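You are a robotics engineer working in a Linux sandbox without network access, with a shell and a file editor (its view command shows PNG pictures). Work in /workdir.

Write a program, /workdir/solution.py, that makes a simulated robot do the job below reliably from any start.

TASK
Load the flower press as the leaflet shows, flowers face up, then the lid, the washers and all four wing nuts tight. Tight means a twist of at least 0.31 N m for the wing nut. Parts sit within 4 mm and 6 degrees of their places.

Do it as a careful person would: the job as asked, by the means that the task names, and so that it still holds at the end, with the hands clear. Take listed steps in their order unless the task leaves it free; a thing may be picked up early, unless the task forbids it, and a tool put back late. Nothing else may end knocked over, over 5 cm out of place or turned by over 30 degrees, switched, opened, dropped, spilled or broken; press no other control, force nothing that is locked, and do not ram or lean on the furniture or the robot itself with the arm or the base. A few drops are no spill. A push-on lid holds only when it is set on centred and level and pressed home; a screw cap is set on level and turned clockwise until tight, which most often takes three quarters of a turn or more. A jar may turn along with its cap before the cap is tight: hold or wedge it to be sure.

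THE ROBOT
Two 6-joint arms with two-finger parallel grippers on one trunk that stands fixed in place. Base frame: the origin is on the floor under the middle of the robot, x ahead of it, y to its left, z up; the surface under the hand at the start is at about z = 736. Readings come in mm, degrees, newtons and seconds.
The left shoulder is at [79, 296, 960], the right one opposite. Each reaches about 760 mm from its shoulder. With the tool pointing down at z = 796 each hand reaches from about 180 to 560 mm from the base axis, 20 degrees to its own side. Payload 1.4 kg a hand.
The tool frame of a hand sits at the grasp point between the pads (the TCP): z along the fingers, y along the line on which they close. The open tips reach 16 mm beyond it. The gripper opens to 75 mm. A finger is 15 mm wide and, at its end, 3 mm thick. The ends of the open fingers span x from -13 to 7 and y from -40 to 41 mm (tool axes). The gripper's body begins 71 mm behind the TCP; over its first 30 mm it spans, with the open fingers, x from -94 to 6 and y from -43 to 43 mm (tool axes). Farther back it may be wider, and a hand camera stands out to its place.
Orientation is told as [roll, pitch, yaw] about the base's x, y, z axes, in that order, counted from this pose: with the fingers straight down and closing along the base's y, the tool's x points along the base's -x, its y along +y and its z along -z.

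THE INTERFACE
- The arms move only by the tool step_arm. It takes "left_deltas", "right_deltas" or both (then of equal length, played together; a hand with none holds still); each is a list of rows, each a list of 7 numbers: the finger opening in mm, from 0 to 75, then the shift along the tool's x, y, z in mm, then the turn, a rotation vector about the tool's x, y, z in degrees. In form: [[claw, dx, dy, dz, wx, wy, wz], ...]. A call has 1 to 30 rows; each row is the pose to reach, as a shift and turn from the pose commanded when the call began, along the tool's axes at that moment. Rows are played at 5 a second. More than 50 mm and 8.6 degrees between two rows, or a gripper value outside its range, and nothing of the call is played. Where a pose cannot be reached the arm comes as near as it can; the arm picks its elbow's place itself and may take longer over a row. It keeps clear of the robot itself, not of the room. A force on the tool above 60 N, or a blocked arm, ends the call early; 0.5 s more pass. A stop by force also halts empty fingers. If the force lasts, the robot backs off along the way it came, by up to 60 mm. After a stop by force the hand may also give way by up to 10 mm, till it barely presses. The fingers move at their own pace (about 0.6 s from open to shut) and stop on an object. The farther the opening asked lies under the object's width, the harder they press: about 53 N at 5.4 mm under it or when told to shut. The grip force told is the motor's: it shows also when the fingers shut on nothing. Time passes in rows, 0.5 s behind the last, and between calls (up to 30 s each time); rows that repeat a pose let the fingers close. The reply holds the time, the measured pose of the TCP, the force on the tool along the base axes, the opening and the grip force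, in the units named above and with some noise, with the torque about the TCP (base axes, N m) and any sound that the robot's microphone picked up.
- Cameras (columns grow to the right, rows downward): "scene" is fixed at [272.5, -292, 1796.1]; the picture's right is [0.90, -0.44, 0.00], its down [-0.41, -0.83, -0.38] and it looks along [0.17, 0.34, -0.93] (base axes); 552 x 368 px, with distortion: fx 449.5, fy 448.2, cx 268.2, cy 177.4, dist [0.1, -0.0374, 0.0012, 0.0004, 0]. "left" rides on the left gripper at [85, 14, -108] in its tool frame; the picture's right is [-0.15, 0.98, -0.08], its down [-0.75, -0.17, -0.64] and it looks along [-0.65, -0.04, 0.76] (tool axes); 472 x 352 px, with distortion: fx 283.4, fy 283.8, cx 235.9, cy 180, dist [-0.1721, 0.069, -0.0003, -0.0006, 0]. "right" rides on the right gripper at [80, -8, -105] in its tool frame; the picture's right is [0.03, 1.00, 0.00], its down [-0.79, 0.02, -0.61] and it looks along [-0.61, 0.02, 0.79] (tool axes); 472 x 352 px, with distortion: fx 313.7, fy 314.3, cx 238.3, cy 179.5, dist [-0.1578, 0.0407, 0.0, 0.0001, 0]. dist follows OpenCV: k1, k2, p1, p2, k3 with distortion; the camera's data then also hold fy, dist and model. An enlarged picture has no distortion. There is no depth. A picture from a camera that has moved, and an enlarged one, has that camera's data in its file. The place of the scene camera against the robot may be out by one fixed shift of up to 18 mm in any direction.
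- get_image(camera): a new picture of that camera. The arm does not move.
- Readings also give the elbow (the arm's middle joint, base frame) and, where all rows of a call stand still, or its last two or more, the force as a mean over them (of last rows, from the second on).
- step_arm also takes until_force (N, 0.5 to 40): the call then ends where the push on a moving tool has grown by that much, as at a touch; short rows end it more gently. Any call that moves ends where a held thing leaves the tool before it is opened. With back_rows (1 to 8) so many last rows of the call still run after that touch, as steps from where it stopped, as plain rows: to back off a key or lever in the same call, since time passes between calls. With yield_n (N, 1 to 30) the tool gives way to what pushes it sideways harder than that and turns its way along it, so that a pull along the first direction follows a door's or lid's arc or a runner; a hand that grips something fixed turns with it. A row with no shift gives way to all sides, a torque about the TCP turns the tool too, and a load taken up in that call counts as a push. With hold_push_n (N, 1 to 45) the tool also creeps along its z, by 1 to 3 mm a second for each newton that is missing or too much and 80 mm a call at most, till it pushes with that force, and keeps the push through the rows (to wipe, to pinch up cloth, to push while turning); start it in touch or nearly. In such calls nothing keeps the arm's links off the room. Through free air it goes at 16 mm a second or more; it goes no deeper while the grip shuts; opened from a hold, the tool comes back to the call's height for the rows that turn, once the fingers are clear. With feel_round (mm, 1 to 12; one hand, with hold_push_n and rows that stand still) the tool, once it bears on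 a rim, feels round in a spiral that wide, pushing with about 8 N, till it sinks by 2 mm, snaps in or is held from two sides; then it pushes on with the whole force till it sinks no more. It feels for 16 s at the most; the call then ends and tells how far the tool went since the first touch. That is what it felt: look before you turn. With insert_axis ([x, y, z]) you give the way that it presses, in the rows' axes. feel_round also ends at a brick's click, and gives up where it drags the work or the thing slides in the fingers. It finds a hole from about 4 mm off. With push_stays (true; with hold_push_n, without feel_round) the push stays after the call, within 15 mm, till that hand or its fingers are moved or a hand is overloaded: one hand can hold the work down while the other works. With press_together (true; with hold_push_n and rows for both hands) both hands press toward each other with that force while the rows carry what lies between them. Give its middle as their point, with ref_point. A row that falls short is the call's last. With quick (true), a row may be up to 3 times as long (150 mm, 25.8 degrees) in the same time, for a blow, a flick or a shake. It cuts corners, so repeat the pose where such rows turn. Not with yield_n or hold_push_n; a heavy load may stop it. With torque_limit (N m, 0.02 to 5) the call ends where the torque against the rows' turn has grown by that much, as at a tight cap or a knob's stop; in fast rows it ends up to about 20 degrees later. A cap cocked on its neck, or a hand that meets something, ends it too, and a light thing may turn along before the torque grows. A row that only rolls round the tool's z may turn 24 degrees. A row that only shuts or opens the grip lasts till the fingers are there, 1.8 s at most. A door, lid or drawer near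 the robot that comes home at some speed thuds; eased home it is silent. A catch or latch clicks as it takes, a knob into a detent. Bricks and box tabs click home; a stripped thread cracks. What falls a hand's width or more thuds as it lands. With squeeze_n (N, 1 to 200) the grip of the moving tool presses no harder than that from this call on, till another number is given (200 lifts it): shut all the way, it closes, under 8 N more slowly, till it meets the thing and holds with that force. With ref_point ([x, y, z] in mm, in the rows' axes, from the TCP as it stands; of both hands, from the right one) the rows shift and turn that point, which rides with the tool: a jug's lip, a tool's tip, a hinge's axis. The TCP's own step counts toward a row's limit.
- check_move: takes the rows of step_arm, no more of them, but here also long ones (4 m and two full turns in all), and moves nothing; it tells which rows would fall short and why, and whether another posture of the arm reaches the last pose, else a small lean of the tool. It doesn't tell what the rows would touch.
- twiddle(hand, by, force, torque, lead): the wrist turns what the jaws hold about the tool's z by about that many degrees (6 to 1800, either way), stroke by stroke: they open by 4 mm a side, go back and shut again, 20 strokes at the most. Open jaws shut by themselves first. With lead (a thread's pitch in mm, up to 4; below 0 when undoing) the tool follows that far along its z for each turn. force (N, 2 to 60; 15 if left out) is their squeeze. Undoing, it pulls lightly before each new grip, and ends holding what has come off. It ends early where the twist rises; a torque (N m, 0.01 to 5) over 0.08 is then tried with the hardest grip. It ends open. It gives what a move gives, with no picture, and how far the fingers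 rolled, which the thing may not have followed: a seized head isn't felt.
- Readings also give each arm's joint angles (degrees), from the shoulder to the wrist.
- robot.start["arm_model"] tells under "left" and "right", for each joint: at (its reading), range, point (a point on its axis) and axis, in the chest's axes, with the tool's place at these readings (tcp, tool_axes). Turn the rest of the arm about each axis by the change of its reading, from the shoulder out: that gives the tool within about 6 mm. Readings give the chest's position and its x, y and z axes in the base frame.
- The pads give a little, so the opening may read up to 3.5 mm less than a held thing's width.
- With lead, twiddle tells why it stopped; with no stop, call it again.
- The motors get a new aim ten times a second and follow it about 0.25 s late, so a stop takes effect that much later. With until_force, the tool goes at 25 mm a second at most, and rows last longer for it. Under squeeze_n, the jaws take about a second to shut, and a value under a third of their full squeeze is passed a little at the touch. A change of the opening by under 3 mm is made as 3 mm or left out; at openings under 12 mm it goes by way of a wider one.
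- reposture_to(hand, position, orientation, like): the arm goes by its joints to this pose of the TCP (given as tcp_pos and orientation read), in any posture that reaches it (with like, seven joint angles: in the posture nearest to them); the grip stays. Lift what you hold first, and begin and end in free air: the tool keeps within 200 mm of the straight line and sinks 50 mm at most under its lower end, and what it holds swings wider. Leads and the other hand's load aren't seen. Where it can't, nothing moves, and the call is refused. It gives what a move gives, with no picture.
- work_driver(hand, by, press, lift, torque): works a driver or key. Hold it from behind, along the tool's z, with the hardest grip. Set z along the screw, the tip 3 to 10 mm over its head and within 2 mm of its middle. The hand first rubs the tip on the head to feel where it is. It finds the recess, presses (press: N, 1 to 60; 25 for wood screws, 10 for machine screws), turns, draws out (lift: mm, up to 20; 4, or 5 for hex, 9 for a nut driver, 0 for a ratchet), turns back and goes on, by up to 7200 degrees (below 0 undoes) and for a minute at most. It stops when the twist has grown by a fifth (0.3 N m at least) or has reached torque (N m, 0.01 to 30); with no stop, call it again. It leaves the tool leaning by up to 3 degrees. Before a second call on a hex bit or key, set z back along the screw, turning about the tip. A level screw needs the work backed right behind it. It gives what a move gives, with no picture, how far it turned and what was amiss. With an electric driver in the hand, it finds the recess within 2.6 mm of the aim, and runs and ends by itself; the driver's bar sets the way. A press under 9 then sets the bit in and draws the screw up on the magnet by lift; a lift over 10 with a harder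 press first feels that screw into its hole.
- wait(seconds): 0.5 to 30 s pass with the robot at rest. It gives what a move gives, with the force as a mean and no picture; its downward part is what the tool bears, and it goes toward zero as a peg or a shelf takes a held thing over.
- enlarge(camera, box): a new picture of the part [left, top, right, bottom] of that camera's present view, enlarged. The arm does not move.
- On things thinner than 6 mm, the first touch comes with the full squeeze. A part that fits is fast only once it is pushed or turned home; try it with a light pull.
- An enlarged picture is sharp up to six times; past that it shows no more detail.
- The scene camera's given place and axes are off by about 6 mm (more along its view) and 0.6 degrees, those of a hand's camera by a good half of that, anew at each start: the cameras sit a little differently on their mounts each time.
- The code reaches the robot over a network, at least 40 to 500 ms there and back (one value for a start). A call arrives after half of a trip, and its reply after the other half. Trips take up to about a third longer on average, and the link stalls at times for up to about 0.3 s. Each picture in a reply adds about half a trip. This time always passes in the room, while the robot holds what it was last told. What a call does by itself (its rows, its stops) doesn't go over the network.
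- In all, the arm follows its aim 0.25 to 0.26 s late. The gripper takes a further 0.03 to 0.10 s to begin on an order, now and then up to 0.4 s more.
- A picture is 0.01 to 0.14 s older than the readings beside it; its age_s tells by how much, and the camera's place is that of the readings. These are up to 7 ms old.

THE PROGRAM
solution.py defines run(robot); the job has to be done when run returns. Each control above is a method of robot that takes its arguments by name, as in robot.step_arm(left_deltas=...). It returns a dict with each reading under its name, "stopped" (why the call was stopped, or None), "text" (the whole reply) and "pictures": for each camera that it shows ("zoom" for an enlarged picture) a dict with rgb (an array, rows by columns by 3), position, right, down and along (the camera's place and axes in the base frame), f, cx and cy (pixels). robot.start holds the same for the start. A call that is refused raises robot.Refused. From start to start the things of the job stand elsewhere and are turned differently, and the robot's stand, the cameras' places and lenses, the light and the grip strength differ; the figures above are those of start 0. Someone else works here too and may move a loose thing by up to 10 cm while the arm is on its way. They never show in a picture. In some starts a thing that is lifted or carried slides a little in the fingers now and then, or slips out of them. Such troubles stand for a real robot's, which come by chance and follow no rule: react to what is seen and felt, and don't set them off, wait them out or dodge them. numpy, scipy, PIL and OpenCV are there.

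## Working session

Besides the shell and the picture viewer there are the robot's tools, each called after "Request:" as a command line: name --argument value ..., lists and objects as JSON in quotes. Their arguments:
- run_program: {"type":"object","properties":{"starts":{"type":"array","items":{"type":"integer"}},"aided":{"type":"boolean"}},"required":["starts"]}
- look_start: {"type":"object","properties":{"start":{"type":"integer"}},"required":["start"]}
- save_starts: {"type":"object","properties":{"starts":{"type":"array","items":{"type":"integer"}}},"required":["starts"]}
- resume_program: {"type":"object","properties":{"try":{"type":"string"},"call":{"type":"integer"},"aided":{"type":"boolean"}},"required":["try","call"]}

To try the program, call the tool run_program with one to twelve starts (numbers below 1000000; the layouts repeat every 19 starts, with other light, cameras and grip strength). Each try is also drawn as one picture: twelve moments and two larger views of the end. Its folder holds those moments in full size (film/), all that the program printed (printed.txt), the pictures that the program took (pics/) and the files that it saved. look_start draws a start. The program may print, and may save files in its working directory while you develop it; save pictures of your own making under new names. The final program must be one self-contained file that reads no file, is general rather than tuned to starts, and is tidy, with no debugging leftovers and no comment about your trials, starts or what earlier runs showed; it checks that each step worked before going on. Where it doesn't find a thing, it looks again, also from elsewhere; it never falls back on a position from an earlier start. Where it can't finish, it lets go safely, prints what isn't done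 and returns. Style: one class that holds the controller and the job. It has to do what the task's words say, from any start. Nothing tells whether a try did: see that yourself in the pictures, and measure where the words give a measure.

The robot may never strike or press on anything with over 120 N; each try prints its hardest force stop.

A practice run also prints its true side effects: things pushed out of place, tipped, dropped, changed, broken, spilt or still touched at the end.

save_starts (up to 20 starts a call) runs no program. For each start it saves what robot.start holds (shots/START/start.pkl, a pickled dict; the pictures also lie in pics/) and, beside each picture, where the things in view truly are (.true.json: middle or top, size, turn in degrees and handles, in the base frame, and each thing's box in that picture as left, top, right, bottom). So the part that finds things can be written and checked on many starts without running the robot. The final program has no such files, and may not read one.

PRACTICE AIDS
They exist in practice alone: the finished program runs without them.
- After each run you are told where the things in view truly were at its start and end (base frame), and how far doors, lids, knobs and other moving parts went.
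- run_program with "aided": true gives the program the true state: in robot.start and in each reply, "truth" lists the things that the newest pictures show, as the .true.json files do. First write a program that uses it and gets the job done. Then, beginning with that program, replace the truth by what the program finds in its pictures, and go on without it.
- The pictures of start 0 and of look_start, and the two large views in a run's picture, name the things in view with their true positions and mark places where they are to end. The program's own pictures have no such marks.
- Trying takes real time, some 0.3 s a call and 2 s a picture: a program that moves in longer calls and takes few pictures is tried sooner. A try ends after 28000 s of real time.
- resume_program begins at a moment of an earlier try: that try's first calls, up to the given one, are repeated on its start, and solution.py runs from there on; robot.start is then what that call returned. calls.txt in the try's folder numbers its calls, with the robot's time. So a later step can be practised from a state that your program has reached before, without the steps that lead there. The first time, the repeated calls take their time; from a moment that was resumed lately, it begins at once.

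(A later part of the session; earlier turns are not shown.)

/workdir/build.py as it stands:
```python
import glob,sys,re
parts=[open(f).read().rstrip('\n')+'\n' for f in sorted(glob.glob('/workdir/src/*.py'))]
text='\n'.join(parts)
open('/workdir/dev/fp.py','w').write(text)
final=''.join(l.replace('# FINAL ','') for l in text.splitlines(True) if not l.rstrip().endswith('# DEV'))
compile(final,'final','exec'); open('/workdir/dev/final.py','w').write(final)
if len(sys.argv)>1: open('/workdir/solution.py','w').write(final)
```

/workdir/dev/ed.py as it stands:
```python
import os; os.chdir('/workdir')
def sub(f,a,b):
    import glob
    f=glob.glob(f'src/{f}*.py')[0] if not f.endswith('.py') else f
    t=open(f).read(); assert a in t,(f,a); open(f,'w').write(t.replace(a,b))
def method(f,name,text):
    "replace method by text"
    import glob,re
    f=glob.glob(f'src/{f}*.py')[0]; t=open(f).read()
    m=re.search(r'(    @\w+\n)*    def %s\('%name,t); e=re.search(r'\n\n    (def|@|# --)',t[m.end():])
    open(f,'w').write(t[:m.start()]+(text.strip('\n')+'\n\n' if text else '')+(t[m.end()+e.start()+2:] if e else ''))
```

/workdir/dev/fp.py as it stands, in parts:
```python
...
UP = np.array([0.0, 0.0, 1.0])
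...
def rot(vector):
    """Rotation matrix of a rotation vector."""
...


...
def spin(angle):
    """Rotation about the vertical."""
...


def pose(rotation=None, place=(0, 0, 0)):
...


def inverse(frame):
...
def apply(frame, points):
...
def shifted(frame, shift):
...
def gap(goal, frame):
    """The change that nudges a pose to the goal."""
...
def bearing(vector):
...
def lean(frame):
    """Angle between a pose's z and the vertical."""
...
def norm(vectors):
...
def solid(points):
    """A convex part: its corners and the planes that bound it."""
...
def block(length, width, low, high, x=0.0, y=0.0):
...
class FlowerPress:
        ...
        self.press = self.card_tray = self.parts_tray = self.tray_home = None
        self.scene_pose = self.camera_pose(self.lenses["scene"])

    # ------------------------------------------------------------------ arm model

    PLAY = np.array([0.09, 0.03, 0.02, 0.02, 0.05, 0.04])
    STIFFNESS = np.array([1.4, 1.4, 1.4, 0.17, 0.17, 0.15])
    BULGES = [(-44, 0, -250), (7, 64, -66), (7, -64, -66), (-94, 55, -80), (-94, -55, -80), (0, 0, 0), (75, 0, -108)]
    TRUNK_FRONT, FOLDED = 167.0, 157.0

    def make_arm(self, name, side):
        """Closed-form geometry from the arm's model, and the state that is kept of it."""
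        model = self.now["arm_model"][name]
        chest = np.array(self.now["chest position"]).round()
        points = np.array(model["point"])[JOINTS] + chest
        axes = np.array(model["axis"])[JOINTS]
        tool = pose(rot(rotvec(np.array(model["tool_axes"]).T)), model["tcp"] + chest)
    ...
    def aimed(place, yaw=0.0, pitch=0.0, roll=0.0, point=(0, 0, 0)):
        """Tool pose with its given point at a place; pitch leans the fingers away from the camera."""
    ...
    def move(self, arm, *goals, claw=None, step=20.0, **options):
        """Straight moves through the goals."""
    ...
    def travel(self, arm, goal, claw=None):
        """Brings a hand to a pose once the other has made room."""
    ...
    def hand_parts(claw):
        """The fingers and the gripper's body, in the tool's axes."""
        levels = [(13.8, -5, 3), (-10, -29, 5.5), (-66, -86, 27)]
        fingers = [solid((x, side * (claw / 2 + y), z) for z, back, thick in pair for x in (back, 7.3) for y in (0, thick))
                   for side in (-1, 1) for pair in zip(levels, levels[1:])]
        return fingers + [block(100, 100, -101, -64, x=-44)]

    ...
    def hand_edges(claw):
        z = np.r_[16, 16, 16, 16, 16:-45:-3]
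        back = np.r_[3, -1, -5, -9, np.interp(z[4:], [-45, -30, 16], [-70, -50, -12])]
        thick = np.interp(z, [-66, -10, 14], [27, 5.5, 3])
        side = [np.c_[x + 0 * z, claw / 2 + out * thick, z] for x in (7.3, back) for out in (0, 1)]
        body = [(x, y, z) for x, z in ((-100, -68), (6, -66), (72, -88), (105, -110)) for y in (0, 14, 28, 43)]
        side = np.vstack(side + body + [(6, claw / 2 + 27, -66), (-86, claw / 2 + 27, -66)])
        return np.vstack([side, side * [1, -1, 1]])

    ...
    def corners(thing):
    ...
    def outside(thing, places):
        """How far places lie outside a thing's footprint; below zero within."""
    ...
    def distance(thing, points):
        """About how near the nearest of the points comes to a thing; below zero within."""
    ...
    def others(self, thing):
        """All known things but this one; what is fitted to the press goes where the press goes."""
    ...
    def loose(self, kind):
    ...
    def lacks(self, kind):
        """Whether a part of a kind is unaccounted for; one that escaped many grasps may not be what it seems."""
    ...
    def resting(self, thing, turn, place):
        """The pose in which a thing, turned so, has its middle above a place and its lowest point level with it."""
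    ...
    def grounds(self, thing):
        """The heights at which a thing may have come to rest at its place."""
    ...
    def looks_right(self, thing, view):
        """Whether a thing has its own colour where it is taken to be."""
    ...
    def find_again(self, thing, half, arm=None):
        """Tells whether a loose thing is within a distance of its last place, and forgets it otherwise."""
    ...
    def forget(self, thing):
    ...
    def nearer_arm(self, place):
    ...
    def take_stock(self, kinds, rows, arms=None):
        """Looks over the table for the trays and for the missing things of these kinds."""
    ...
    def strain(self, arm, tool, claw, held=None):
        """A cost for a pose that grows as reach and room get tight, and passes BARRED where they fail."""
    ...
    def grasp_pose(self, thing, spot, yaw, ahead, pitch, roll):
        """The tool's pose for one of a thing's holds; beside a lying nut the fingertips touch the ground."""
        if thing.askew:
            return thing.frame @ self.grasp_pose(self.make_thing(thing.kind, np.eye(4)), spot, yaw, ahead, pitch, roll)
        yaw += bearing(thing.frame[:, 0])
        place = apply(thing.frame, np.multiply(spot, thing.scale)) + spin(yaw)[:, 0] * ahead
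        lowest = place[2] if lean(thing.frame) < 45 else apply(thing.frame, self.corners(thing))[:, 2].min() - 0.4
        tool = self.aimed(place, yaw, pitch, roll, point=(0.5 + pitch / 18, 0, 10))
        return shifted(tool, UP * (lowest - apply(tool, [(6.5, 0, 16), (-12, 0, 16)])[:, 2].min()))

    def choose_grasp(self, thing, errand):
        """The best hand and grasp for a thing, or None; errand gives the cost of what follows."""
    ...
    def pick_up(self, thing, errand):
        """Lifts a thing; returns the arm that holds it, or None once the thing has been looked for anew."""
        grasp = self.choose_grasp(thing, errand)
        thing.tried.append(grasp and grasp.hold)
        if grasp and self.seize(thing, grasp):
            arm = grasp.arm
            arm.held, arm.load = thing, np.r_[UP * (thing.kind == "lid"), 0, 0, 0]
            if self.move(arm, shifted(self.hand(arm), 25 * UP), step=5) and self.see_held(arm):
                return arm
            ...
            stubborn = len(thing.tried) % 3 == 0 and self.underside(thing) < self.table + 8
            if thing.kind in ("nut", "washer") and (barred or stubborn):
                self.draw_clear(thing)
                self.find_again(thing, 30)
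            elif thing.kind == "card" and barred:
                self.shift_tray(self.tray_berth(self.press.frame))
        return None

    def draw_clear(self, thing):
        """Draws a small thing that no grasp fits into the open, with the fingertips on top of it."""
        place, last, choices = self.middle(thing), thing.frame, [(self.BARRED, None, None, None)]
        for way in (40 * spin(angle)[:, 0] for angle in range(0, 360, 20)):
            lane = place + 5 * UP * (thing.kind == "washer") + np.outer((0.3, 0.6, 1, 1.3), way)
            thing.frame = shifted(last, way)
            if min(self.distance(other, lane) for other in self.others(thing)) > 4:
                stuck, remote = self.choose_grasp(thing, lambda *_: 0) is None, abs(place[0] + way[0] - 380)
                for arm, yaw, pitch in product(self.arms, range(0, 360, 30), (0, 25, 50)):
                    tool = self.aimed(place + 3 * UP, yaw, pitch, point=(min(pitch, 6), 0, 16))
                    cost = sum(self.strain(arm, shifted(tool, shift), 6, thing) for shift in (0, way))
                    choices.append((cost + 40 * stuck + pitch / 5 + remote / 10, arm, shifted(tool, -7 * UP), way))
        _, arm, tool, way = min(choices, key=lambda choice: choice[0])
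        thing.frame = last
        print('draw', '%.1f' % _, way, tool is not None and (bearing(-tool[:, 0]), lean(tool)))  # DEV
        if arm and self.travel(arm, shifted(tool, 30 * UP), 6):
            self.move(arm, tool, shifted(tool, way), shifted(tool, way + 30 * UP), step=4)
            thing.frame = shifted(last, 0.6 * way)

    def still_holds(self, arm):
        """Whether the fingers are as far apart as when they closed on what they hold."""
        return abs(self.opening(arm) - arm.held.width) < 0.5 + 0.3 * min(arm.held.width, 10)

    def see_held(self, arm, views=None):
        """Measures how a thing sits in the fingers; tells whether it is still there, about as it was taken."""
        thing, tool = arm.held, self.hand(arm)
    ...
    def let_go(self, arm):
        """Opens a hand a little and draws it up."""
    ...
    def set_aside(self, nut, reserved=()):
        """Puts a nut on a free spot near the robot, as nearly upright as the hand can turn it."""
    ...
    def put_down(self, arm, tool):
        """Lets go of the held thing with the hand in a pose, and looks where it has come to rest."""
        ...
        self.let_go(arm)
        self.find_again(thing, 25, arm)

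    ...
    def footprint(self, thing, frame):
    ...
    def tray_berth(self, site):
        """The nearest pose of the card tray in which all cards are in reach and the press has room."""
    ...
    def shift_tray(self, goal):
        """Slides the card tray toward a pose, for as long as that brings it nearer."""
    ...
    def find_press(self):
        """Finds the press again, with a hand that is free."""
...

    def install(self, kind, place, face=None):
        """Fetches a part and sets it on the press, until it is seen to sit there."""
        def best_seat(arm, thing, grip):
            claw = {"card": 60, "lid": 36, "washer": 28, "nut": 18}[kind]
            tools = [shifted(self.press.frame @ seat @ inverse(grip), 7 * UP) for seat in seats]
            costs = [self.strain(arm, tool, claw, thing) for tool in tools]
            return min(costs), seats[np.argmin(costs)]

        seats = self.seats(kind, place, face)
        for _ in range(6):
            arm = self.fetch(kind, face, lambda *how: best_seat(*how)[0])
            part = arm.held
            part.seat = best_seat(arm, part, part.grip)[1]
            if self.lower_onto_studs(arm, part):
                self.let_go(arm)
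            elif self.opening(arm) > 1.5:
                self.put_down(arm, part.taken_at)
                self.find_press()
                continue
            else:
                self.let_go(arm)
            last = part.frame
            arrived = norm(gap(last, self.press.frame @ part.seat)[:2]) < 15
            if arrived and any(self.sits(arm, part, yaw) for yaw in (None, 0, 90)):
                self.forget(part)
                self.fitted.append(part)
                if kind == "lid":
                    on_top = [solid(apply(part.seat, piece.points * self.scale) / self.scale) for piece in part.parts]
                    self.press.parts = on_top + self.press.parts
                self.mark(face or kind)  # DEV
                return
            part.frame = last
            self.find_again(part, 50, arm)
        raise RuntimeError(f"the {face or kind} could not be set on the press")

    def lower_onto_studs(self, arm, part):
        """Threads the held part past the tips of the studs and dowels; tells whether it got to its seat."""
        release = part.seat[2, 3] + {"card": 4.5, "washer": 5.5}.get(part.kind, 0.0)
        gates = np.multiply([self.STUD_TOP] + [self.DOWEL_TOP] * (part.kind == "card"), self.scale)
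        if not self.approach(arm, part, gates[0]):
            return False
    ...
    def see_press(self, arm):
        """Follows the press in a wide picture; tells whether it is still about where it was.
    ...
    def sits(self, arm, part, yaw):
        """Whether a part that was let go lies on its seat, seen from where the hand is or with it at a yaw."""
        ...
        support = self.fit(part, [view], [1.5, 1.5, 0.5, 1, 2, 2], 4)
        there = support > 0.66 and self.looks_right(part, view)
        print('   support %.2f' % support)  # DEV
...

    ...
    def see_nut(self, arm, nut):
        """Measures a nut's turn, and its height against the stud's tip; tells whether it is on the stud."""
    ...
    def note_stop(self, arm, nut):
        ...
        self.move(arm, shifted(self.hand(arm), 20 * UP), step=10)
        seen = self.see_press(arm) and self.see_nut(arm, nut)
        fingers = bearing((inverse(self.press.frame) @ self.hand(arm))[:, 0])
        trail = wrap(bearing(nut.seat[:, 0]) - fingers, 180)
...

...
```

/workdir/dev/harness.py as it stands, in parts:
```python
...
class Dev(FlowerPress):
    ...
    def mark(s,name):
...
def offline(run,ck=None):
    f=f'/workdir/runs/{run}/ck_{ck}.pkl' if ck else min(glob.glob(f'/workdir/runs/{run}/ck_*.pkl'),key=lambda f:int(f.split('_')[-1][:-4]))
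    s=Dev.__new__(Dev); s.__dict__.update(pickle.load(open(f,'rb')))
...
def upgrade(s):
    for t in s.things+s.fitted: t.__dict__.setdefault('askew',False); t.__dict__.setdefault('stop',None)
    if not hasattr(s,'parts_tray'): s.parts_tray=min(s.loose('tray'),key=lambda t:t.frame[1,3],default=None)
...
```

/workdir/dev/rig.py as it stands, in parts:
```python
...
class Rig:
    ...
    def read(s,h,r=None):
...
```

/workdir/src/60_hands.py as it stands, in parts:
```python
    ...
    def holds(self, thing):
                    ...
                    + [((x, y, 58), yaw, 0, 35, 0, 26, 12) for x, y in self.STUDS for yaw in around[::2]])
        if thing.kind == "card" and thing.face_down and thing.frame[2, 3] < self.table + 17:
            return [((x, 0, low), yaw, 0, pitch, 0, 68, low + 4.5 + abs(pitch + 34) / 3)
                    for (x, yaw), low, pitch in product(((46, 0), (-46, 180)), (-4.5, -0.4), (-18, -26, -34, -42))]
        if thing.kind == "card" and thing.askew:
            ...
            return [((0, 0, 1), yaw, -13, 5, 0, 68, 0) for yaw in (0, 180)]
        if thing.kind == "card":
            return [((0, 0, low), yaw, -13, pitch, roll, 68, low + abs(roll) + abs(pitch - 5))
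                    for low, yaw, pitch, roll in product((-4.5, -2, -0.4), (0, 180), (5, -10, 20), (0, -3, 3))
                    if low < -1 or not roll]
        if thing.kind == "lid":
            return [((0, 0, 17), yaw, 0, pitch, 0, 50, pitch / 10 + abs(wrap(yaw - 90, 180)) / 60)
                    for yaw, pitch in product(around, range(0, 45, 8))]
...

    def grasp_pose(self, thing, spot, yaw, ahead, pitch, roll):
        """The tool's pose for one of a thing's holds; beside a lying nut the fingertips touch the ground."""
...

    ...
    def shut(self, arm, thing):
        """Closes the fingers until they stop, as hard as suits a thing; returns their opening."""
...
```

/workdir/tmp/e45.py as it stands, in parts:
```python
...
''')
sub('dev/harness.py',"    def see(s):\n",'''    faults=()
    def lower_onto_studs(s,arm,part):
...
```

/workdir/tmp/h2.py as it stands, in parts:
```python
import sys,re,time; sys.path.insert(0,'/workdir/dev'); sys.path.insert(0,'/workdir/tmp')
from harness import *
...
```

Request:
run_program --starts '[38,50]' --aided true

```text
start 38: the program ran to its end; ended at 162 s after 94 calls; force stops 0; side effects: none; picture: runs/035_start38/film.png
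truly, at the start (base frame, mm): flower press base middle [547.0, 99.0, 772.0], turned 51.0 degrees; spacer card middle [609.0, 291.0, 751.0], turned -102.0 degrees; daisy blotter middle [679.0, 271.0, 751.0], turned 69.0 degrees; spacer card middle [457.0, 327.0, 751.0], turned 71.0 degrees; pansy blotter middle [636.0, 433.0, 751.0], turned -86.0 degrees; spacer card middle [560.0, 447.0, 751.0], turned 87.0 degrees; fern blotter middle [717.0, 417.0, 751.0], turned 83.0 degrees; spacer card middle [535.0, 310.0, 751.0], turned -102.0 degrees; flower press lid middle [602.0, -122.0, 767.0], turned -94.0 degrees; thick washer middle [534.0, -56.0, 752.0], turned -92.0 degrees; thick washer middle [532.0, -107.0, 752.0], turned 79.0 degrees; thick washer middle [529.0, -166.0, 752.0], turned -96.0 degrees; thick washer middle [525.0, -224.0, 752.0], turned -68.0 degrees; wing nut middle [405.0, -9.0, 741.0], turned 14.0 degrees; wing nut middle [448.0, -287.0, 742.0], turned 86.0 degrees; wing nut middle [388.0, -200.0, 742.0], turned -60.0 degrees
truly, at the end (base frame, mm): flower press base middle [547.0, 99.0, 772.0], turned 51.0 degrees; spacer card middle [611.0, 291.0, 751.0], turned -102.0 degrees; daisy blotter middle [680.0, 271.0, 751.0], turned 69.0 degrees; spacer card middle [459.0, 326.0, 751.0], turned 72.0 degrees; pansy blotter middle [637.0, 433.0, 751.0], turned -85.0 degrees; spacer card middle [561.0, 447.0, 751.0], turned 88.0 degrees; fern blotter middle [718.0, 418.0, 751.0], turned 84.0 degrees; spacer card middle [536.0, 310.0, 751.0], turned -102.0 degrees; flower press lid middle [602.0, -122.0, 767.0], turned -94.0 degrees; thick washer middle [534.0, -56.0, 752.0], turned -92.0 degrees; thick washer middle [532.0, -107.0, 752.0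], turned 79.0 degrees; thick washer middle [529.0, -166.0, 752.0], turned -96.0 degrees; thick washer middle [525.0, -224.0, 752.0], turned -68.0 degrees; wing nut middle [405.0, -9.0, 741.0], turned 14.0 degrees; wing nut middle [448.0, -287.0, 742.0], turned 86.0 degrees; wing nut middle [388.0, -200.0, 742.0], turned -60.0 degrees
.0 mm and 1.0 degrees)"]
  [57 step_arm] ["left hand out of reach, approached as far as the arm can: row 2 (row 2: the arm would meet the robot's body; short by 31.0 mm and 1.0 degrees)"]
  [59 step_arm] ["left hand out of reach, approached as far as the arm can: row 2 (row 2: the arm would meet the robot's body; short by 31.0 mm and 1.0 degrees)"]
  [61 step_arm] ["left hand out of reach, approached as far as the arm can: row 2 (row 2: the arm would meet the robot's body; short by 31.0 mm and 1.0 degrees)"]
  [63 step_arm] ["left hand out of reach, approached as far as the arm can: row 2 (row 2: the arm would meet the robot's body; short by 31.0 mm and 1.0 degrees)"]
  [65 step_arm] ["left hand out of reach, approached as far as the arm can: row 2 (row 2: the arm would meet the robot's body; short by 31.0 mm and 1.0 degrees)"]
  [67 step_arm] ["left hand out of reach, approached as far as the arm can: row 2 (row 2: the arm would meet the robot's body; short by 31.0 mm and 1.0 degrees)"]
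  [69 step_arm] ["left hand out of reach, approached as far as the arm can: row 2 (row 2: the arm would meet the robot's body; short by 31.0 mm and 1.0 degrees)"]
  [71 step_arm] ["left hand out of reach, approached as far as the arm can: row 2 (row 2: the arm would meet the robot's body; short by 31.0 mm and 1.0 degrees)"]
  [73 step_arm] ["left hand out of reach, approached as far as the arm can: row 2 (row 2: the arm would meet the robot's body; short by 31.0 mm and 1.0 degrees)"]
  [75 step_arm] ["left hand out of reach, approached as far as the arm can: row 3 (row 3: the arm would meet the robot's body; short by 4.0 mm and 0.0 degrees)"]
  [77 step_arm] ["left hand out of reach, approached as far as the arm can: row 3 (row 3: the arm would meet the robot's body; short by 4.0 mm and 0.0 degrees)"]
  [79 step_arm] ["left hand out of reach, approached as far as the arm can: row 3 (row 3: the arm would meet the robot's body; short by 4.0 mm and 0.0 degrees)"]
  [81 step_arm] ["left hand out of reach, approached as far as the arm can: row 3 (row 3: the arm would meet the robot's body; short by 4.0 mm and 0.0 degrees)"]
20 [46.85 44.48 40.59] [46.85 44.48 40.58] [46.85 44.48 40.58] [46.85 44.48 40.58] lean 19.8 roll -0.1
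  [83 step_arm] ["left hand out of reach, approached as far as the arm can: row 2 (row 2: the arm would meet the robot's body; short by 12.0 mm and 0.0 degrees)"]
0 [7.71 7.72 7.73] [1.81 1.81 1.81] [-1.02 -1.   -0.96] [-1.56 -1.52 -1.46] lean 0.4 roll 0.1

start 50: the program ran to its end; ended at 187 s after 98 calls; force stops 0; side effects: none; picture: runs/035_start50/film.png
truly, at the start (base frame, mm): flower press base middle [525.0, 169.0, 776.0], turned 153.0 degrees; spacer card middle [441.0, 356.0, 755.0], turned 101.0 degrees; daisy blotter middle [650.0, 492.0, 755.0], turned 90.0 degrees; spacer card middle [658.0, 352.0, 755.0], turned -75.0 degrees; pansy blotter middle [513.0, 353.0, 755.0], turned 94.0 degrees; spacer card middle [509.0, 496.0, 755.0], turned -83.0 degrees; fern blotter middle [580.0, 355.0, 755.0], turned 93.0 degrees; spacer card middle [583.0, 495.0, 755.0], turned -91.0 degrees; flower press lid middle [586.0, -76.0, 770.0], turned -117.0 degrees; thick washer middle [525.0, -1.0, 753.0], turned 89.0 degrees; thick washer middle [523.0, -57.0, 753.0], turned 100.0 degrees; thick washer middle [529.0, -179.0, 753.0], turned -83.0 degrees; wing nut middle [367.0, 35.0, 747.0], turned 135.0 degrees; wing nut middle [394.0, -138.0, 747.0], turned 43.0 degrees; wing nut middle [290.0, -215.0, 747.0], turned 103.0 degrees; wing nut middle [438.0, -191.0, 751.0], turned -21.0 degrees
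truly, at the end (base frame, mm): flower press base middle [526.0, 169.0, 776.0], turned 153.0 degrees; spacer card middle [441.0, 356.0, 755.0], turned 101.0 degrees; daisy blotter middle [650.0, 492.0, 755.0], turned 90.0 degrees; spacer card middle [658.0, 352.0, 755.0], turned -75.0 degrees; pansy blotter middle [513.0, 353.0, 755.0], turned 94.0 degrees; spacer card middle [509.0, 496.0, 755.0], turned -83.0 degrees; fern blotter middle [580.0, 355.0, 755.0], turned 93.0 degrees; spacer card middle [583.0, 495.0, 755.0], turned -91.0 degrees; flower press lid middle [586.0, -76.0, 770.0], turned -117.0 degrees; thick washer middle [525.0, -1.0, 753.0], turned 89.0 degrees; thick washer middle [523.0, -57.0, 753.0], turned 100.0 degrees; thick washer middle [529.0, -179.0, 753.0], turned -83.0 degrees; wing nut middle [367.0, 35.0, 747.0], turned 135.0 degrees; wing nut middle [394.0, -138.0, 747.0], turned 43.0 degrees; wing nut middle [290.0, -215.0, 747.0], turned 103.0 degrees; wing nut middle [438.0, -191.0, 751.0], turned -21.0 degrees
se, trunk or arm so far: 31 N']
  [77 reposture_to] ['hardest press of base, trunk or arm so far: 31 N']
  [78 step_arm] ["left hand out of reach, approached as far as the arm can: row 3 (row 3: the arm would meet the robot's body; short by 4.0 mm and 0.0 degrees)", 'hardest press of base, trunk or arm so far: 31 N']
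  [79 reposture_to] ['hardest press of base, trunk or arm so far: 31 N']
  [80 step_arm] ["left hand out of reach, approached as far as the arm can: row 3 (row 3: the arm would meet the robot's body; short by 4.0 mm and 0.0 degrees)", 'hardest press of base, trunk or arm so far: 31 N']
  [81 reposture_to] ['hardest press of base, trunk or arm so far: 31 N']
  [82 step_arm] ["left hand out of reach, approached as far as the arm can: row 3 (row 3: the arm would meet the robot's body; short by 4.0 mm and 0.0 degrees)", 'hardest press of base, trunk or arm so far: 31 N']
  [83 reposture_to] ['hardest press of base, trunk or arm so far: 31 N']
  [84 step_arm] ["left hand out of reach, approached as far as the arm can: row 3 (row 3: the arm would meet the robot's body; short by 4.0 mm and 0.0 degrees)", 'hardest press of base, trunk or arm so far: 31 N']
  [85 reposture_to] ['hardest press of base, trunk or arm so far: 31 N']
20 [42.12 39.75 35.84] [42.12 39.75 35.84] [42.13 39.75 35.85] [42.13 39.75 35.85] lean 19.8 roll -0.0
  [86 step_arm] ["left hand out of reach, approached as far as the arm can: row 2 (row 2: the arm would meet the robot's body; short by 6.0 mm and 0.0 degrees)", 'hardest press of base, trunk or arm so far: 31 N']
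  [87 reposture_to] ['hardest press of base, trunk or arm so far: 31 N']
  [88 step_arm] ['hardest press of base, trunk or arm so far: 31 N']
  [89 reposture_to] ['hardest press of base, trunk or arm so far: 31 N']
  [90 step_arm] ['hardest press of base, trunk or arm so far: 31 N']
  [91 step_arm] ['hardest press of base, trunk or arm so far: 31 N']
  [92 step_arm] ['hardest press of base, trunk or arm so far: 31 N']
  [93 step_arm] ['hardest press of base, trunk or arm so far: 31 N']
  [94 step_arm] ['hardest press of base, trunk or arm so far: 31 N']
  [95 step_arm] ['hardest press of base, trunk or arm so far: 31 N']
  [96 step_arm] ['hardest press of base, trunk or arm so far: 31 N']
0 [7.62 7.64 7.67] [1.89 1.9  1.9 ] [-1.01 -0.95 -0.86] [-1.23 -1.17 -1.07] lean 0.5 roll 0.1
  [97 step_arm] ['hardest press of base, trunk or arm so far: 31 N']
  [98 step_arm] ['hardest press of base, trunk or arm so far: 31 N']
```

```bash
cd /workdir && grep -h "lean" runs/035_start38/printed.txt runs/035_start50/printed.txt | cut -c1-200; grep -n -m1 -B2 "hardest press" runs/035_start50/printed.txt | cut -c1-200; grep -l "hardest press" runs/03[34]_*/log.txt
```

```text
0 [8.18 8.21 8.26] [1.6  1.63 1.69] [-1.   -0.97 -0.91] [-1.38 -1.33 -1.25] lean 0.4 roll 0.0
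-17 [ 6.42  8.45 11.77] [0.28 2.32 5.67] [-2.41 -0.35  3.04] [-2.9  -0.83  2.58] lean 17.3 roll 0.0
-34 [ 4.37  8.22 14.54] [-1.32  2.56  8.94] [-3.65  0.27  6.71] [-4.   -0.05  6.45] lean 34.4 roll 0.2
-42 [10.43 15.14 22.88] [ 4.72  9.49 17.33] [ 5.34 10.16 18.08] [ 5.81 10.66 18.64] lean 43.9 roll 0.2
20 [46.85 44.48 40.59] [46.85 44.48 40.58] [46.85 44.48 40.58] [46.85 44.48 40.58] lean 19.8 roll -0.1
0 [7.71 7.72 7.73] [1.81 1.81 1.81] [-1.02 -1.   -0.96] [-1.56 -1.52 -1.46] lean 0.4 roll 0.1
0 [9.07 9.03 8.96] [2.21 2.25 2.3 ] [-0.89 -0.91 -0.94] [-1.26 -1.26 -1.25] lean 0.1 roll -0.1
-17 [ 5.63  7.69 11.07] [-0.7   1.37  4.76] [-1.97  0.06  3.39] [-2.47 -0.42  2.94] lean 17.0 roll -0.0
  [28 step_arm] ['the left forearm leant on something, up to 6 N']
  [29 step_arm] ['the left forearm leant on something, up to 10 N']
  [30 step_arm] ['the left forearm leant on something, up to 16 N']
-34 [ 5.75  9.65 16.05] [ 5.52  9.41 15.81] [ 5.44  9.35 15.76] [ 6.94 10.91 17.43] lean 34.5 roll 0.1
  [31 step_arm] ['the left forearm leant on something, up to 13 N']
  [32 step_arm] ['the left forearm leant on something, up to 18 N']
  [33 reposture_to] ['the left forearm leant on something, up to 18 N']
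  [34 step_arm] ['the left forearm leant on something, up to 18 N']
  [35 step_arm] ['the left forearm leant on something, up to 17 N']
  [36 step_arm] ['the left forearm leant on something, up to 18 N']
  [37 step_arm] ['the left forearm leant on something, up to 18 N']
  [38 step_arm] ['the left forearm leant on something, up to 19 N']
  [39 step_arm] ['the left forearm leant on something, up to 20 N']
  [40 step_arm] ['the left forearm leant on something, up to 18 N']
  [41 step_arm] ['the left forearm leant on something, up to 19 N']
  [42 step_arm] ['the left forearm leant on something, up to 20 N']
  [43 step_arm] ['the left forearm leant on something, up to 18 N']
  [44 step_arm] ['the left forearm leant on something, up to 21 N']
  [45 step_arm] ['the left forearm leant on something, up to 21 N']
  [46 step_arm] ['the left forearm leant on something, up to 22 N']
  [47 step_arm] ['the left forearm leant on something, up to 26 N']
  [48 step_arm] ['the left forearm leant on something, up to 24 N']
  [49 step_arm] ['the left forearm leant on something, up to 28 N']
  [50 step_arm] ['the left forearm leant on something, up to 25 N']
  [51 step_arm] ['the left forearm leant on something, up to 31 N', 'hardest press of base, trunk or arm so far: 31 N', 'stopped in row 14 (left hand): the arm was blocked (forearm on something outsid
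  [52 reposture_to] ['the left forearm leant on something, up to 6 N', 'hardest press of base, trunk or arm so far: 31 N']
-42 [44.44 49.33 57.36] [44.71 49.62 57.7 ] [44.92 49.85 57.94] [50.7  55.71 63.95] lean 45.8 roll 1.0
  [54 step_arm] ['the left forearm leant on something, up to 6 N', 'hardest press of base, trunk or arm so far: 31 N']
  [55 step_arm] ["left hand out of reach, approached as far as the arm can: row 23 (row 23: the arm would meet the robot's body; short by 13.0 mm and 0.0 degrees)", 'the left forearm leant on somethin
20 [42.12 39.75 35.84] [42.12 39.75 35.84] [42.13 39.75 35.85] [42.13 39.75 35.85] lean 19.8 roll -0.0
0 [7.62 7.64 7.67] [1.89 1.9  1.9 ] [-1.01 -0.95 -0.86] [-1.23 -1.17 -1.07] lean 0.5 roll 0.1
25-  [49 step_arm] ['the left forearm leant on something, up to 28 N']
26-  [50 step_arm] ['the left forearm leant on something, up to 25 N']
27:  [51 step_arm] ['the left forearm leant on something, up to 31 N', 'hardest press of base, trunk or arm so far: 31 N', 'stopped in row 14 (left hand): the arm was blocked (forearm on something out
```

```bash
cd /workdir
cat > tmp/e13.py <<'E'
import sys; sys.path.insert(0,'/workdir/dev')
from ed import *
sub('35','''        z = np.r_[16, 16, 16, 16, 16:-45:-3]
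        back = np.r_[3, -1, -5, -9, np.interp(z[4:], [-45, -30, 16], [-70, -50, -12])]''','''        z = np.r_[16, 16, 16:-45:-3]
        back = np.r_[3, -1, np.interp(z[2:], [-45, -30, 4, 16], [-70, -51, -21, -5.5])]''')
sub('35','''        body = [(x, y, z) for x, z in ((-100, -68), (6, -66), (72, -88), (105, -110)) for y in (0, 14, 28, 43)]''',
'''        body = [(x, y, z) for x, z in ((-133, -110), (-100, -68), (6, -66), (72, -88), (105, -110))
                for y in (0, 14, 28, 43)]''')
sub('35','''[block(100, 100, -101, -64, x=-44)]''','''[block(100, 100, -101, -64, x=-44), block(60, 86, -180, -110, x=-103)]''')
sub('60','[(6.5, 0, 16), (-12, 0, 16)]','[(6.5, 0, 16), (-5.5, 0, 16)]')
sub('60','''low + 4.5 + abs(pitch + 34) / 3)
                    for (x, yaw), low, pitch in product(((46, 0), (-46, 180)), (-4.5, -0.4), (-18, -26, -34, -42))]''','''low + 15 + pitch / 3)
                    for (x, yaw), low, pitch in product(((48, 0), (-48, 180)), (-4.5, -0.4), (-8, -16, -24, -32))]''')
sub('60','''            if thing.kind in ("nut", "washer") and (barred or stubborn):
                self.draw_clear(thing)
                self.find_again(thing, 30)
            elif thing.kind == "card" and barred:
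                self.shift_tray(self.tray_berth(self.press.frame))
''','''            if thing.kind == "card" and thing.tried == [None]:
                self.shift_tray(self.tray_berth(self.press.frame))
            elif barred or stubborn:
                self.draw_clear(thing)
                self.find_again(thing, 30)
''')
method('60','draw_clear','''
    def draw_clear(self, thing):
        """Draws a thing that no grasp fits into the open, with the fingertips on top of it."""
        place, last, choices = self.middle(thing), thing.frame, [(self.BARRED, None, None, None)]
        top = apply(last, [0, 0, 33]) if thing.kind == "lid" else place + 3 * UP
        for way in (40 * spin(angle)[:, 0] for angle in range(0, 360, 20)):
            lane = place + 5 * UP * (thing.kind != "nut") + np.outer((0.3, 0.6, 1, 1.3), way)
            thing.frame, thing.askew = shifted(last, way), False
            if thing.kind in ("card", "lid"):
                thing.frame = pose(spin(bearing(last[:, 0])), [*thing.frame[:2, 3], max(self.grounds(thing))])
            if min(self.distance(other, lane) for other in self.others(thing)) > 4:
                stuck, remote = self.choose_grasp(thing, lambda *_: 0) is None, abs(place[0] + way[0] - 380)
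                uphill = -(way @ last[:3, 2]) * (thing.kind != "nut")
                for arm, yaw, pitch in product(self.arms, range(0, 360, 30), (0, 25, 50)):
                    tool = self.aimed(top, yaw, pitch, point=(min(pitch, 6), 0, 16))
                    cost = sum(self.strain(arm, shifted(tool, shift), 6, thing) for shift in (0, way))
                    choices.append((cost + 40 * stuck + pitch / 5 + remote / 10 + uphill / 4, arm, tool, way))
        _, arm, tool, way = min(choices, key=lambda choice: choice[0])
        thing.frame = last
        print('draw', '%.1f' % _, way, tool is not None and (bearing(-tool[:, 0]), lean(tool)))  # DEV
        if arm and self.travel(arm, shifted(tool, 23 * UP), 6):
            sunk = 7 + (thing.kind != "nut") * (last[2, 3] - apply(last, self.corners(thing))[:, 2].min())
            self.move(arm, *(shifted(tool, shift) for shift in (-7 * UP, way - sunk * UP, way + 23 * UP)), step=4)
            thing.frame = shifted(last, 0.6 * way)
''')
method('60','fetch','''
    def fetch(self, kind, face, errand, placed):
        """Gets a loose thing of a kind into a hand, unless it has fallen into its place; returns the thing.

        What has strayed onto the press is taken first.
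        """
        def effort(thing):
            on_press = self.outside(self.press, self.middle(thing)) < 0
            return thing.frame[0, 3] + 3 * lean(thing.frame) + 150 * len(thing.tried) - 1500 * on_press

        searches = 0
        for _ in range(30):
            choice = [thing for thing in self.loose(kind) if thing.face == face]
            strayed = kind == "card" and not searches and self.lacks(kind)
            if strayed or all(len(thing.tried) >= self.DOUBTFUL + 2 * searches for thing in choice):
                searches += 1
                if searches > 3:
                    break
                self.take_stock([kind], [(500,), (250, 420, 590), (300, 470)][searches - 1])
                continue
            thing = min(choice, key=effort)
            if thing.face_down:
                self.turn_over(thing)
            elif kind == "nut" and lean(thing.frame) > 45:
                self.set_aside(thing)
            elif placed(thing) or self.pick_up(thing, errand):
                return thing
        raise RuntimeError(f"no {face or kind} could be {'picked up' if choice else 'found'}")

    def turn_over(self, card):
        """Stands a card on its end and lets it tip over, or lays it down where it can be taken by an end."""
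        arm = self.pick_up(card, lambda arm, *_: 5 * (arm is self.right))
        if not arm:
            return
        card.tried, choices = [], []
        end = np.sign(inverse(card.grip)[0, 3])
        for x, y, yaw in product(range(260, 640, 25), range(-150, 450, 25), range(0, 360, 20)):
            flat = pose(spin(yaw), [x, y, self.table + 1])
            room = min(self.outside(other, self.footprint(card, flat)).min() for other in self.things if other is not card)
            stretch = norm((flat[:3, 3] - self.nearer_arm(flat[:3, 3]).shoulder)[:2])
            for tilt, rise in ((0, 0), (112, 2), (112, 20)) if room > 8 else ():
                turn = spin(yaw) @ rot([0, -end * tilt, 0])
                middle = apply(flat, [end * tilt / 3, 0, rise])
                cost = 30 * (not tilt) + rise / 3 + max(stretch - 330 - tilt, 0) / 8 - min(room, 40) / 3
                choices.append((cost, self.resting(card, turn, middle) @ inverse(card.grip)))
        tools = (tool for _, tool in sorted(choices, key=lambda pair: pair[0])
                 if self.strain(arm, tool, 62, card) < 8 and self.distance(self.press, apply(tool, self.WRIST)) > 60)
        self.put_down(arm, next(tools, card.taken_at))
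''')
sub('10','''    TRUNK_FRONT,''','''    WRIST = [(-44, 0, z) for z in range(-130, -300, -40)]
    TRUNK_FRONT,''')
sub('60','''        self.find_again(thing, 25, arm)''','''        self.find_again(thing, 50 if thing.kind == "card" else 25, arm)''')
method('80','install','''
    def install(self, kind, place, face=None):
        """Fetches a part and sets it on the press, until it is seen to sit there."""
        def best_seat(arm, thing, grip):
            claw = {"card": 60, "lid": 36, "washer": 28, "nut": 18}[kind]
            tools = [shifted(self.press.frame @ seat @ inverse(grip), 7 * UP) for seat in seats]
            costs = [self.strain(arm, tool, claw, thing) for tool in tools]
            return min(costs), seats[np.argmin(costs)]

        def placed(thing):
            offs = [norm(gap(self.press.frame @ seat, thing.frame)) for seat in seats]
            thing.seat = seats[np.argmin(offs)]
            return min(offs) < 8 and self.sits(self.nearer_arm(self.middle(thing)), thing, 90)

        seats = self.seats(kind, place, face)
        for _ in range(7):
            part = self.fetch(kind, face, lambda *how: best_seat(*how)[0], placed)
            arm = next((arm for arm in self.arms if arm.held), None)
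            if not arm or self.deliver(arm, part, best_seat(arm, part, part.grip)[1]):
                self.forget(part)
                self.fitted.append(part)
                if kind == "lid":
                    on_top = [solid(apply(part.seat, piece.points * self.scale) / self.scale) for piece in part.parts]
                    self.press.parts = on_top + self.press.parts
                self.mark(face or kind)  # DEV
                return
        raise RuntimeError(f"the {face or kind} could not be set on the press")

    def deliver(self, arm, part, seat):
        """Takes the held part to a seat; tells whether it sits there, and else looks where it has got to."""
        part.seat = seat
        if not self.lower_onto_studs(arm, part) and self.shut(arm, part) > 1.5:
            self.put_down(arm, part.taken_at)
            self.find_press()
            return False
        self.let_go(arm)
        last = part.frame
        arrived = norm(gap(last, self.press.frame @ part.seat)[:2]) < 15
        if arrived and any(self.sits(arm, part, yaw) for yaw in (None, 0, 90)):
            return True
        part.frame, part.tried = last, []
        self.find_again(part, 50, arm)
        return False
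''')
sub('80','there = support > 0.66 and self.looks_right(part, view)','there = support > 0.66 and self.looks_right(part, view) and not part.face_down')
sub('dev/harness.py',"t.__dict__.setdefault('stop',None)","t.__dict__.setdefault('stop',None); t.__dict__.setdefault('face_down',False)\n    s.__dict__.setdefault('papers',{})")
sub('85','''        seen = self.see_press(arm) and self.see_nut(arm, nut)
        fingers =''','''        nut.seat = nut.seat @ pose(spin(20))
        seen = self.see_press(arm) and self.see_nut(arm, nut)
        fingers =''')
E
python3 tmp/e13.py && python3 build.py && grep -n "def effort" dev/fp.py
```

```text
220:    def effort(self, arm, q, load):
1591:        def effort(thing):
```

```bash
cd /workdir && cat > tmp/e14.py <<'E'
import sys,re; sys.path.insert(0,'/workdir/dev')
from ed import *
t=open('src/60_hands.py').read()
a=t.index('        if thing.kind == "card" and thing.face_down'); b=t.index('        if thing.kind == "lid":\n            return [((0, 0, 17)')
t=t[:a]+'''        if thing.kind == "card":
            return self.card_holds(thing)
'''+t[b:]
t=t.replace('''    def grasp_pose(self''','''    def card_holds(self, card):
        """A card is taken across its width: near its middle, or by an end to turn it over."""
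        raised = card.frame[2, 3] > self.table + 17
        by_end = [((x, 0, low), yaw, 0, pitch, 0, 68, low + pitch / 3 - 25)
                  for (x, yaw), low, pitch in product(((48, 0), (-48, 180)), (-4.5, -0.4), (-16, -24, -32))
                  if card.face_down and not raised]
        if card.askew:
            ways = product((-4.5, -0.4), (0, 180), (-13, 0, -26), (5, -10, 20), (68, 60))
            return by_end + [((0, 0, low), yaw, ahead, pitch, 0, claw, low + abs(ahead + 13) / 5 + abs(pitch - 5) / 3)
                             for low, yaw, ahead, pitch, claw in ways]
        ways = product((1,) if raised else (-4.5, -2, -0.4), (0, 180), (5, -10, 20), (0, -3, 3))
        return by_end + [((0, 0, low), yaw, -13, pitch, roll, 68, low + abs(roll) + abs(pitch - 5))
                         for low, yaw, pitch, roll in ways if low < -1 or not roll]

    def grasp_pose(self''')
open('src/60_hands.py','w').write(t)
sub('60','''        """Draws a thing that no grasp fits into the open, with the fingertips on top of it."""''','''        """Draws a thing that no grasp fits into the open, with the fingertips on top of it.

        A card that is caught between the studs is rubbed lengthwise instead, so that it drops into place.
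        """''')
sub('60','''        for way in (40 * spin(angle)[:, 0] for angle in range(0, 360, 20)):
''','''        ways = [40 * spin(angle)[:, 0] for angle in range(0, 360, 20)]
        if thing.kind == "card" and norm((place - self.middle(self.press))[:2]) < 12:
            ways = [12 * (-1) ** len(thing.tried) * self.press.frame[:3, 0]]
        for way in ways:
''')
sub('60','''        def effort(thing):''','''        def trouble(thing):''')
sub('60','key=effort','key=trouble')
E
python3 tmp/e14.py && python3 build.py && cat > tmp/h3.py <<'E'
import sys,re,time,io,contextlib; sys.path.insert(0,'/workdir/dev'); sys.path.insert(0,'/workdir/tmp')
from harness import *
rng=np.random.default_rng(0)
for run in sorted(glob.glob('runs/03[34]_*'))[int(sys.argv[1])::2]:
    run=run[5:]
    cks=sorted(int(f.split('_')[-1][:-4]) for f in glob.glob(f'runs/{run}/ck_*'))
    if len(cks)<5: continue
    s=offline(run,cks[3]); c=[c for c in s.loose('card') if c.face=='fern'][0]
    home=c.frame; seats=s.seats('card',(0,0,23.25),'fern')
    def errand(arm,thing,grip): return min(s.strain(arm,shifted(s.press.frame@seat@inverse(grip),7*UP),60,thing) for seat in seats)
    def pick_up(card,e):
        g=s.choose_grasp(card,e)
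        if not g: out.append('NOGRASP'); return None
        card.taken_at=s.grasp_pose(card,*g.hold); card.grip=inverse(card.taken_at)@card.frame; out.append('%s%d/%d'%(g.arm.name[0],g.hold[0][0],g.hold[3])); return g.arm
    def put_down(arm,tool):
        f=tool@c.grip; end=np.sign(inverse(c.grip)[0,3]); tilt=lean(f)
        out.append('tilt%d at %s z%d yaw%d'%(round(tilt),f[:2,3].round(),apply(f,s.corners(c))[:,2].min()-s.table,bearing(f[:,1])-90))
        yaw=bearing(f[:,1])-90; c.frame=pose(spin(yaw),np.r_[f[:2,3],s.table])@pose(None,[-end*tilt/3,0,0]); c.face_down=tilt<90
    s.pick_up,s.put_down=pick_up,put_down
    for f in (home,pose(spin(rng.uniform(0,180)),[250,130,s.table])):
        c.frame=f; c.face_down=True; out=[]; t=time.time()
        with contextlib.redirect_stdout(io.StringIO()):
            for k in range(3):
                if c.face_down and 'NOGRASP' not in out: s.turn_over(c)
            g=s.choose_grasp(c,errand)
        print(run[4:],*out,'|',g and (g.arm.name,g.hold[3]),'%.0fs'%(time.time()-t),flush=True)
E
(python3 tmp/h3.py 0 > tmp/h3a.txt & python3 tmp/h3.py 1 > tmp/h3b.txt; wait); cat tmp/h3a.txt tmp/h3b.txt
```

```text
start24 l48/-32 tilt112 at [499. 125.] z3 yaw0 | ('left', 5) 5s
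start24 l0/5 tilt0 at [ 260. -150.] z1 yaw-240 r-48/-32 tilt112 at [499. 125.] z3 yaw-180 | ('left', 5) 12s
start30 l-48/-32 tilt112 at [417. 112.] z3 yaw-260 | ('left', 5) 6s
start30 l48/-32 tilt112 at [447. 188.] z3 yaw20 | ('left', 5) 6s
start32 l48/-24 tilt112 at [492.  37.] z21 yaw-80 | ('left', 5) 6s
start32 l48/-16 tilt0 at [260. 100.] z1 yaw59 l48/-24 tilt112 at [467.  62.] z21 yaw-80 | ('left', 5) 12s
start34 l48/-32 tilt112 at [253.  61.] z3 yaw-100 | ('right', 5) 5s
start34 l48/-32 tilt112 at [253.  61.] z3 yaw-100 | ('right', 5) 5s
start36 l48/-32 tilt112 at [522.  62.] z3 yaw-19 | ('left', 5) 5s
start36 l0/-10 tilt0 at [260. 425.] z1 yaw-100 l-48/-32 tilt112 at [522.  62.] z3 yaw-200 | ('left', 5) 12s
start38 l-48/-32 tilt112 at [253.  86.] z3 yaw80 | ('right', 5) 5s
start38 l0/-10 tilt0 at [260. 100.] z1 yaw-140 l-48/-32 tilt112 at [253.  86.] z3 yaw80 | ('right', 5) 12s
start40 l48/-32 tilt112 at [253.  86.] z3 yaw-100 | ('right', 5) 5s
start40 l0/5 tilt0 at [260. 100.] z1 yaw-140 l-48/-32 tilt112 at [253.  86.] z3 yaw80 | ('right', 5) 12s
start43 l48/-32 tilt112 at [490.  50.] z3 yaw-40 | ('left', 5) 5s
start43 l0/5 tilt0 at [ 260. -150.] z1 yaw-220 r-48/-32 tilt112 at [522.  62.] z3 yaw-200 | ('left', 5) 12s
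start46 l48/-32 tilt112 at [ 267. -189.] z3 yaw-80 | ('left', 5) 6s
start46 l-48/-16 tilt112 at [572.  38.] z21 yaw-160 | ('left', 20) 6s
start48 l48/-16 tilt112 at [592.  11.] z21 yaw-80 | None 6s
start48 l0/-10 tilt0 at [ 260. -150.] z1 yaw-180 r-48/-32 tilt112 at [472.  87.] z3 yaw-200 | ('left', 5) 12s
start51 l48/-24 tilt112 at [547. 113.] z21 yaw20 | ('left', 5) 6s
start51 r0/20 tilt0 at [260. 100.] z1 yaw59 l48/-24 tilt112 at [547. 113.] z21 yaw20 | ('left', 5) 13s
start23 l-48/-32 tilt112 at [240.  -9.] z3 yaw60 | None 5s
start23 l0/5 tilt0 at [260. 425.] z1 yaw-100 l-48/-32 tilt112 at [240.  -9.] z3 yaw60 | None 12s
start26 l-48/-24 tilt112 at [478. -64.] z3 yaw80 | ('right', 5) 6s
start26 l0/5 tilt0 at [ 260. -125.] z1 yaw-40 r48/-24 tilt112 at [505.  34.] z3 yaw60 | ('left', 5) 11s
start31 l48/-32 tilt112 at [480. 116.] z3 yaw-60 | ('left', 5) 5s
start31 NOGRASP | None 0s
start33 l48/-32 tilt112 at [ 472. -112.] z3 yaw20 | ('right', 5) 5s
start33 r0/5 tilt0 at [ 260. -150.] z1 yaw-240 r-48/-32 tilt112 at [490. -75.] z3 yaw-140 | ('right', 5) 12s
start35 l48/-32 tilt112 at [ 230. -175.] z3 yaw-140 | ('right', 5) 5s
start35 r0/5 tilt0 at [ 260. -150.] z1 yaw-240 r-48/-32 tilt112 at [253. -86.] z3 yaw-80 | ('right', 5) 12s
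start37 l-48/-32 tilt112 at [ 230. -175.] z3 yaw40 | ('right', 5) 5s
start37 r0/20 tilt0 at [ 260. -150.] z1 yaw59 r0/5 tilt0 at [ 260. -150.] z1 yaw40 l48/-24 tilt112 at [ 240. -184.] z21 yaw-120 | ('right', 5) 18s
start39 l48/-32 tilt112 at [474. 100.] z3 yaw0 | ('left', 5) 5s
start39 r0/5 tilt0 at [ 260. -150.] z1 yaw-59 r48/-32 tilt112 at [474. 100.] z3 yaw0 | ('left', 5) 11s
start41 l-48/-24 tilt112 at [522. 138.] z21 yaw-160 | ('left', 5) 5s
start41 l0/5 tilt0 at [ 260. -150.] z1 yaw-240 r-48/-32 tilt112 at [499. 125.] z3 yaw-180 | ('left', 5) 11s
start44 l48/-32 tilt112 at [240.  -9.] z3 yaw-120 | ('right', 5) 6s
start44 l-48/-16 tilt0 at [260.  75.] z1 yaw-140 l-48/-24 tilt112 at [505.  16.] z21 yaw-240 | ('left', 5) 12s
start47 l-48/-32 tilt112 at [499. 125.] z3 yaw-180 | ('left', 5) 5s
start47 l0/-10 tilt0 at [260.  75.] z1 yaw-120 l-48/-32 tilt112 at [499. 125.] z3 yaw-180 | ('left', 5) 12s
start50 l48/-32 tilt112 at [480. 116.] z3 yaw-60 | ('left', 5) 6s
start50 r0/20 tilt0 at [ 260. -100.] z1 yaw-220 r-48/-32 tilt112 at [474. 200.] z3 yaw-180 | ('left', 5) 13s
start55 l48/-32 tilt112 at [499. 125.] z3 yaw0 | ('left', 5) 6s
start55 l48/-32 tilt112 at [253.  87.] z3 yaw-100 | ('left', 5) 6s
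```

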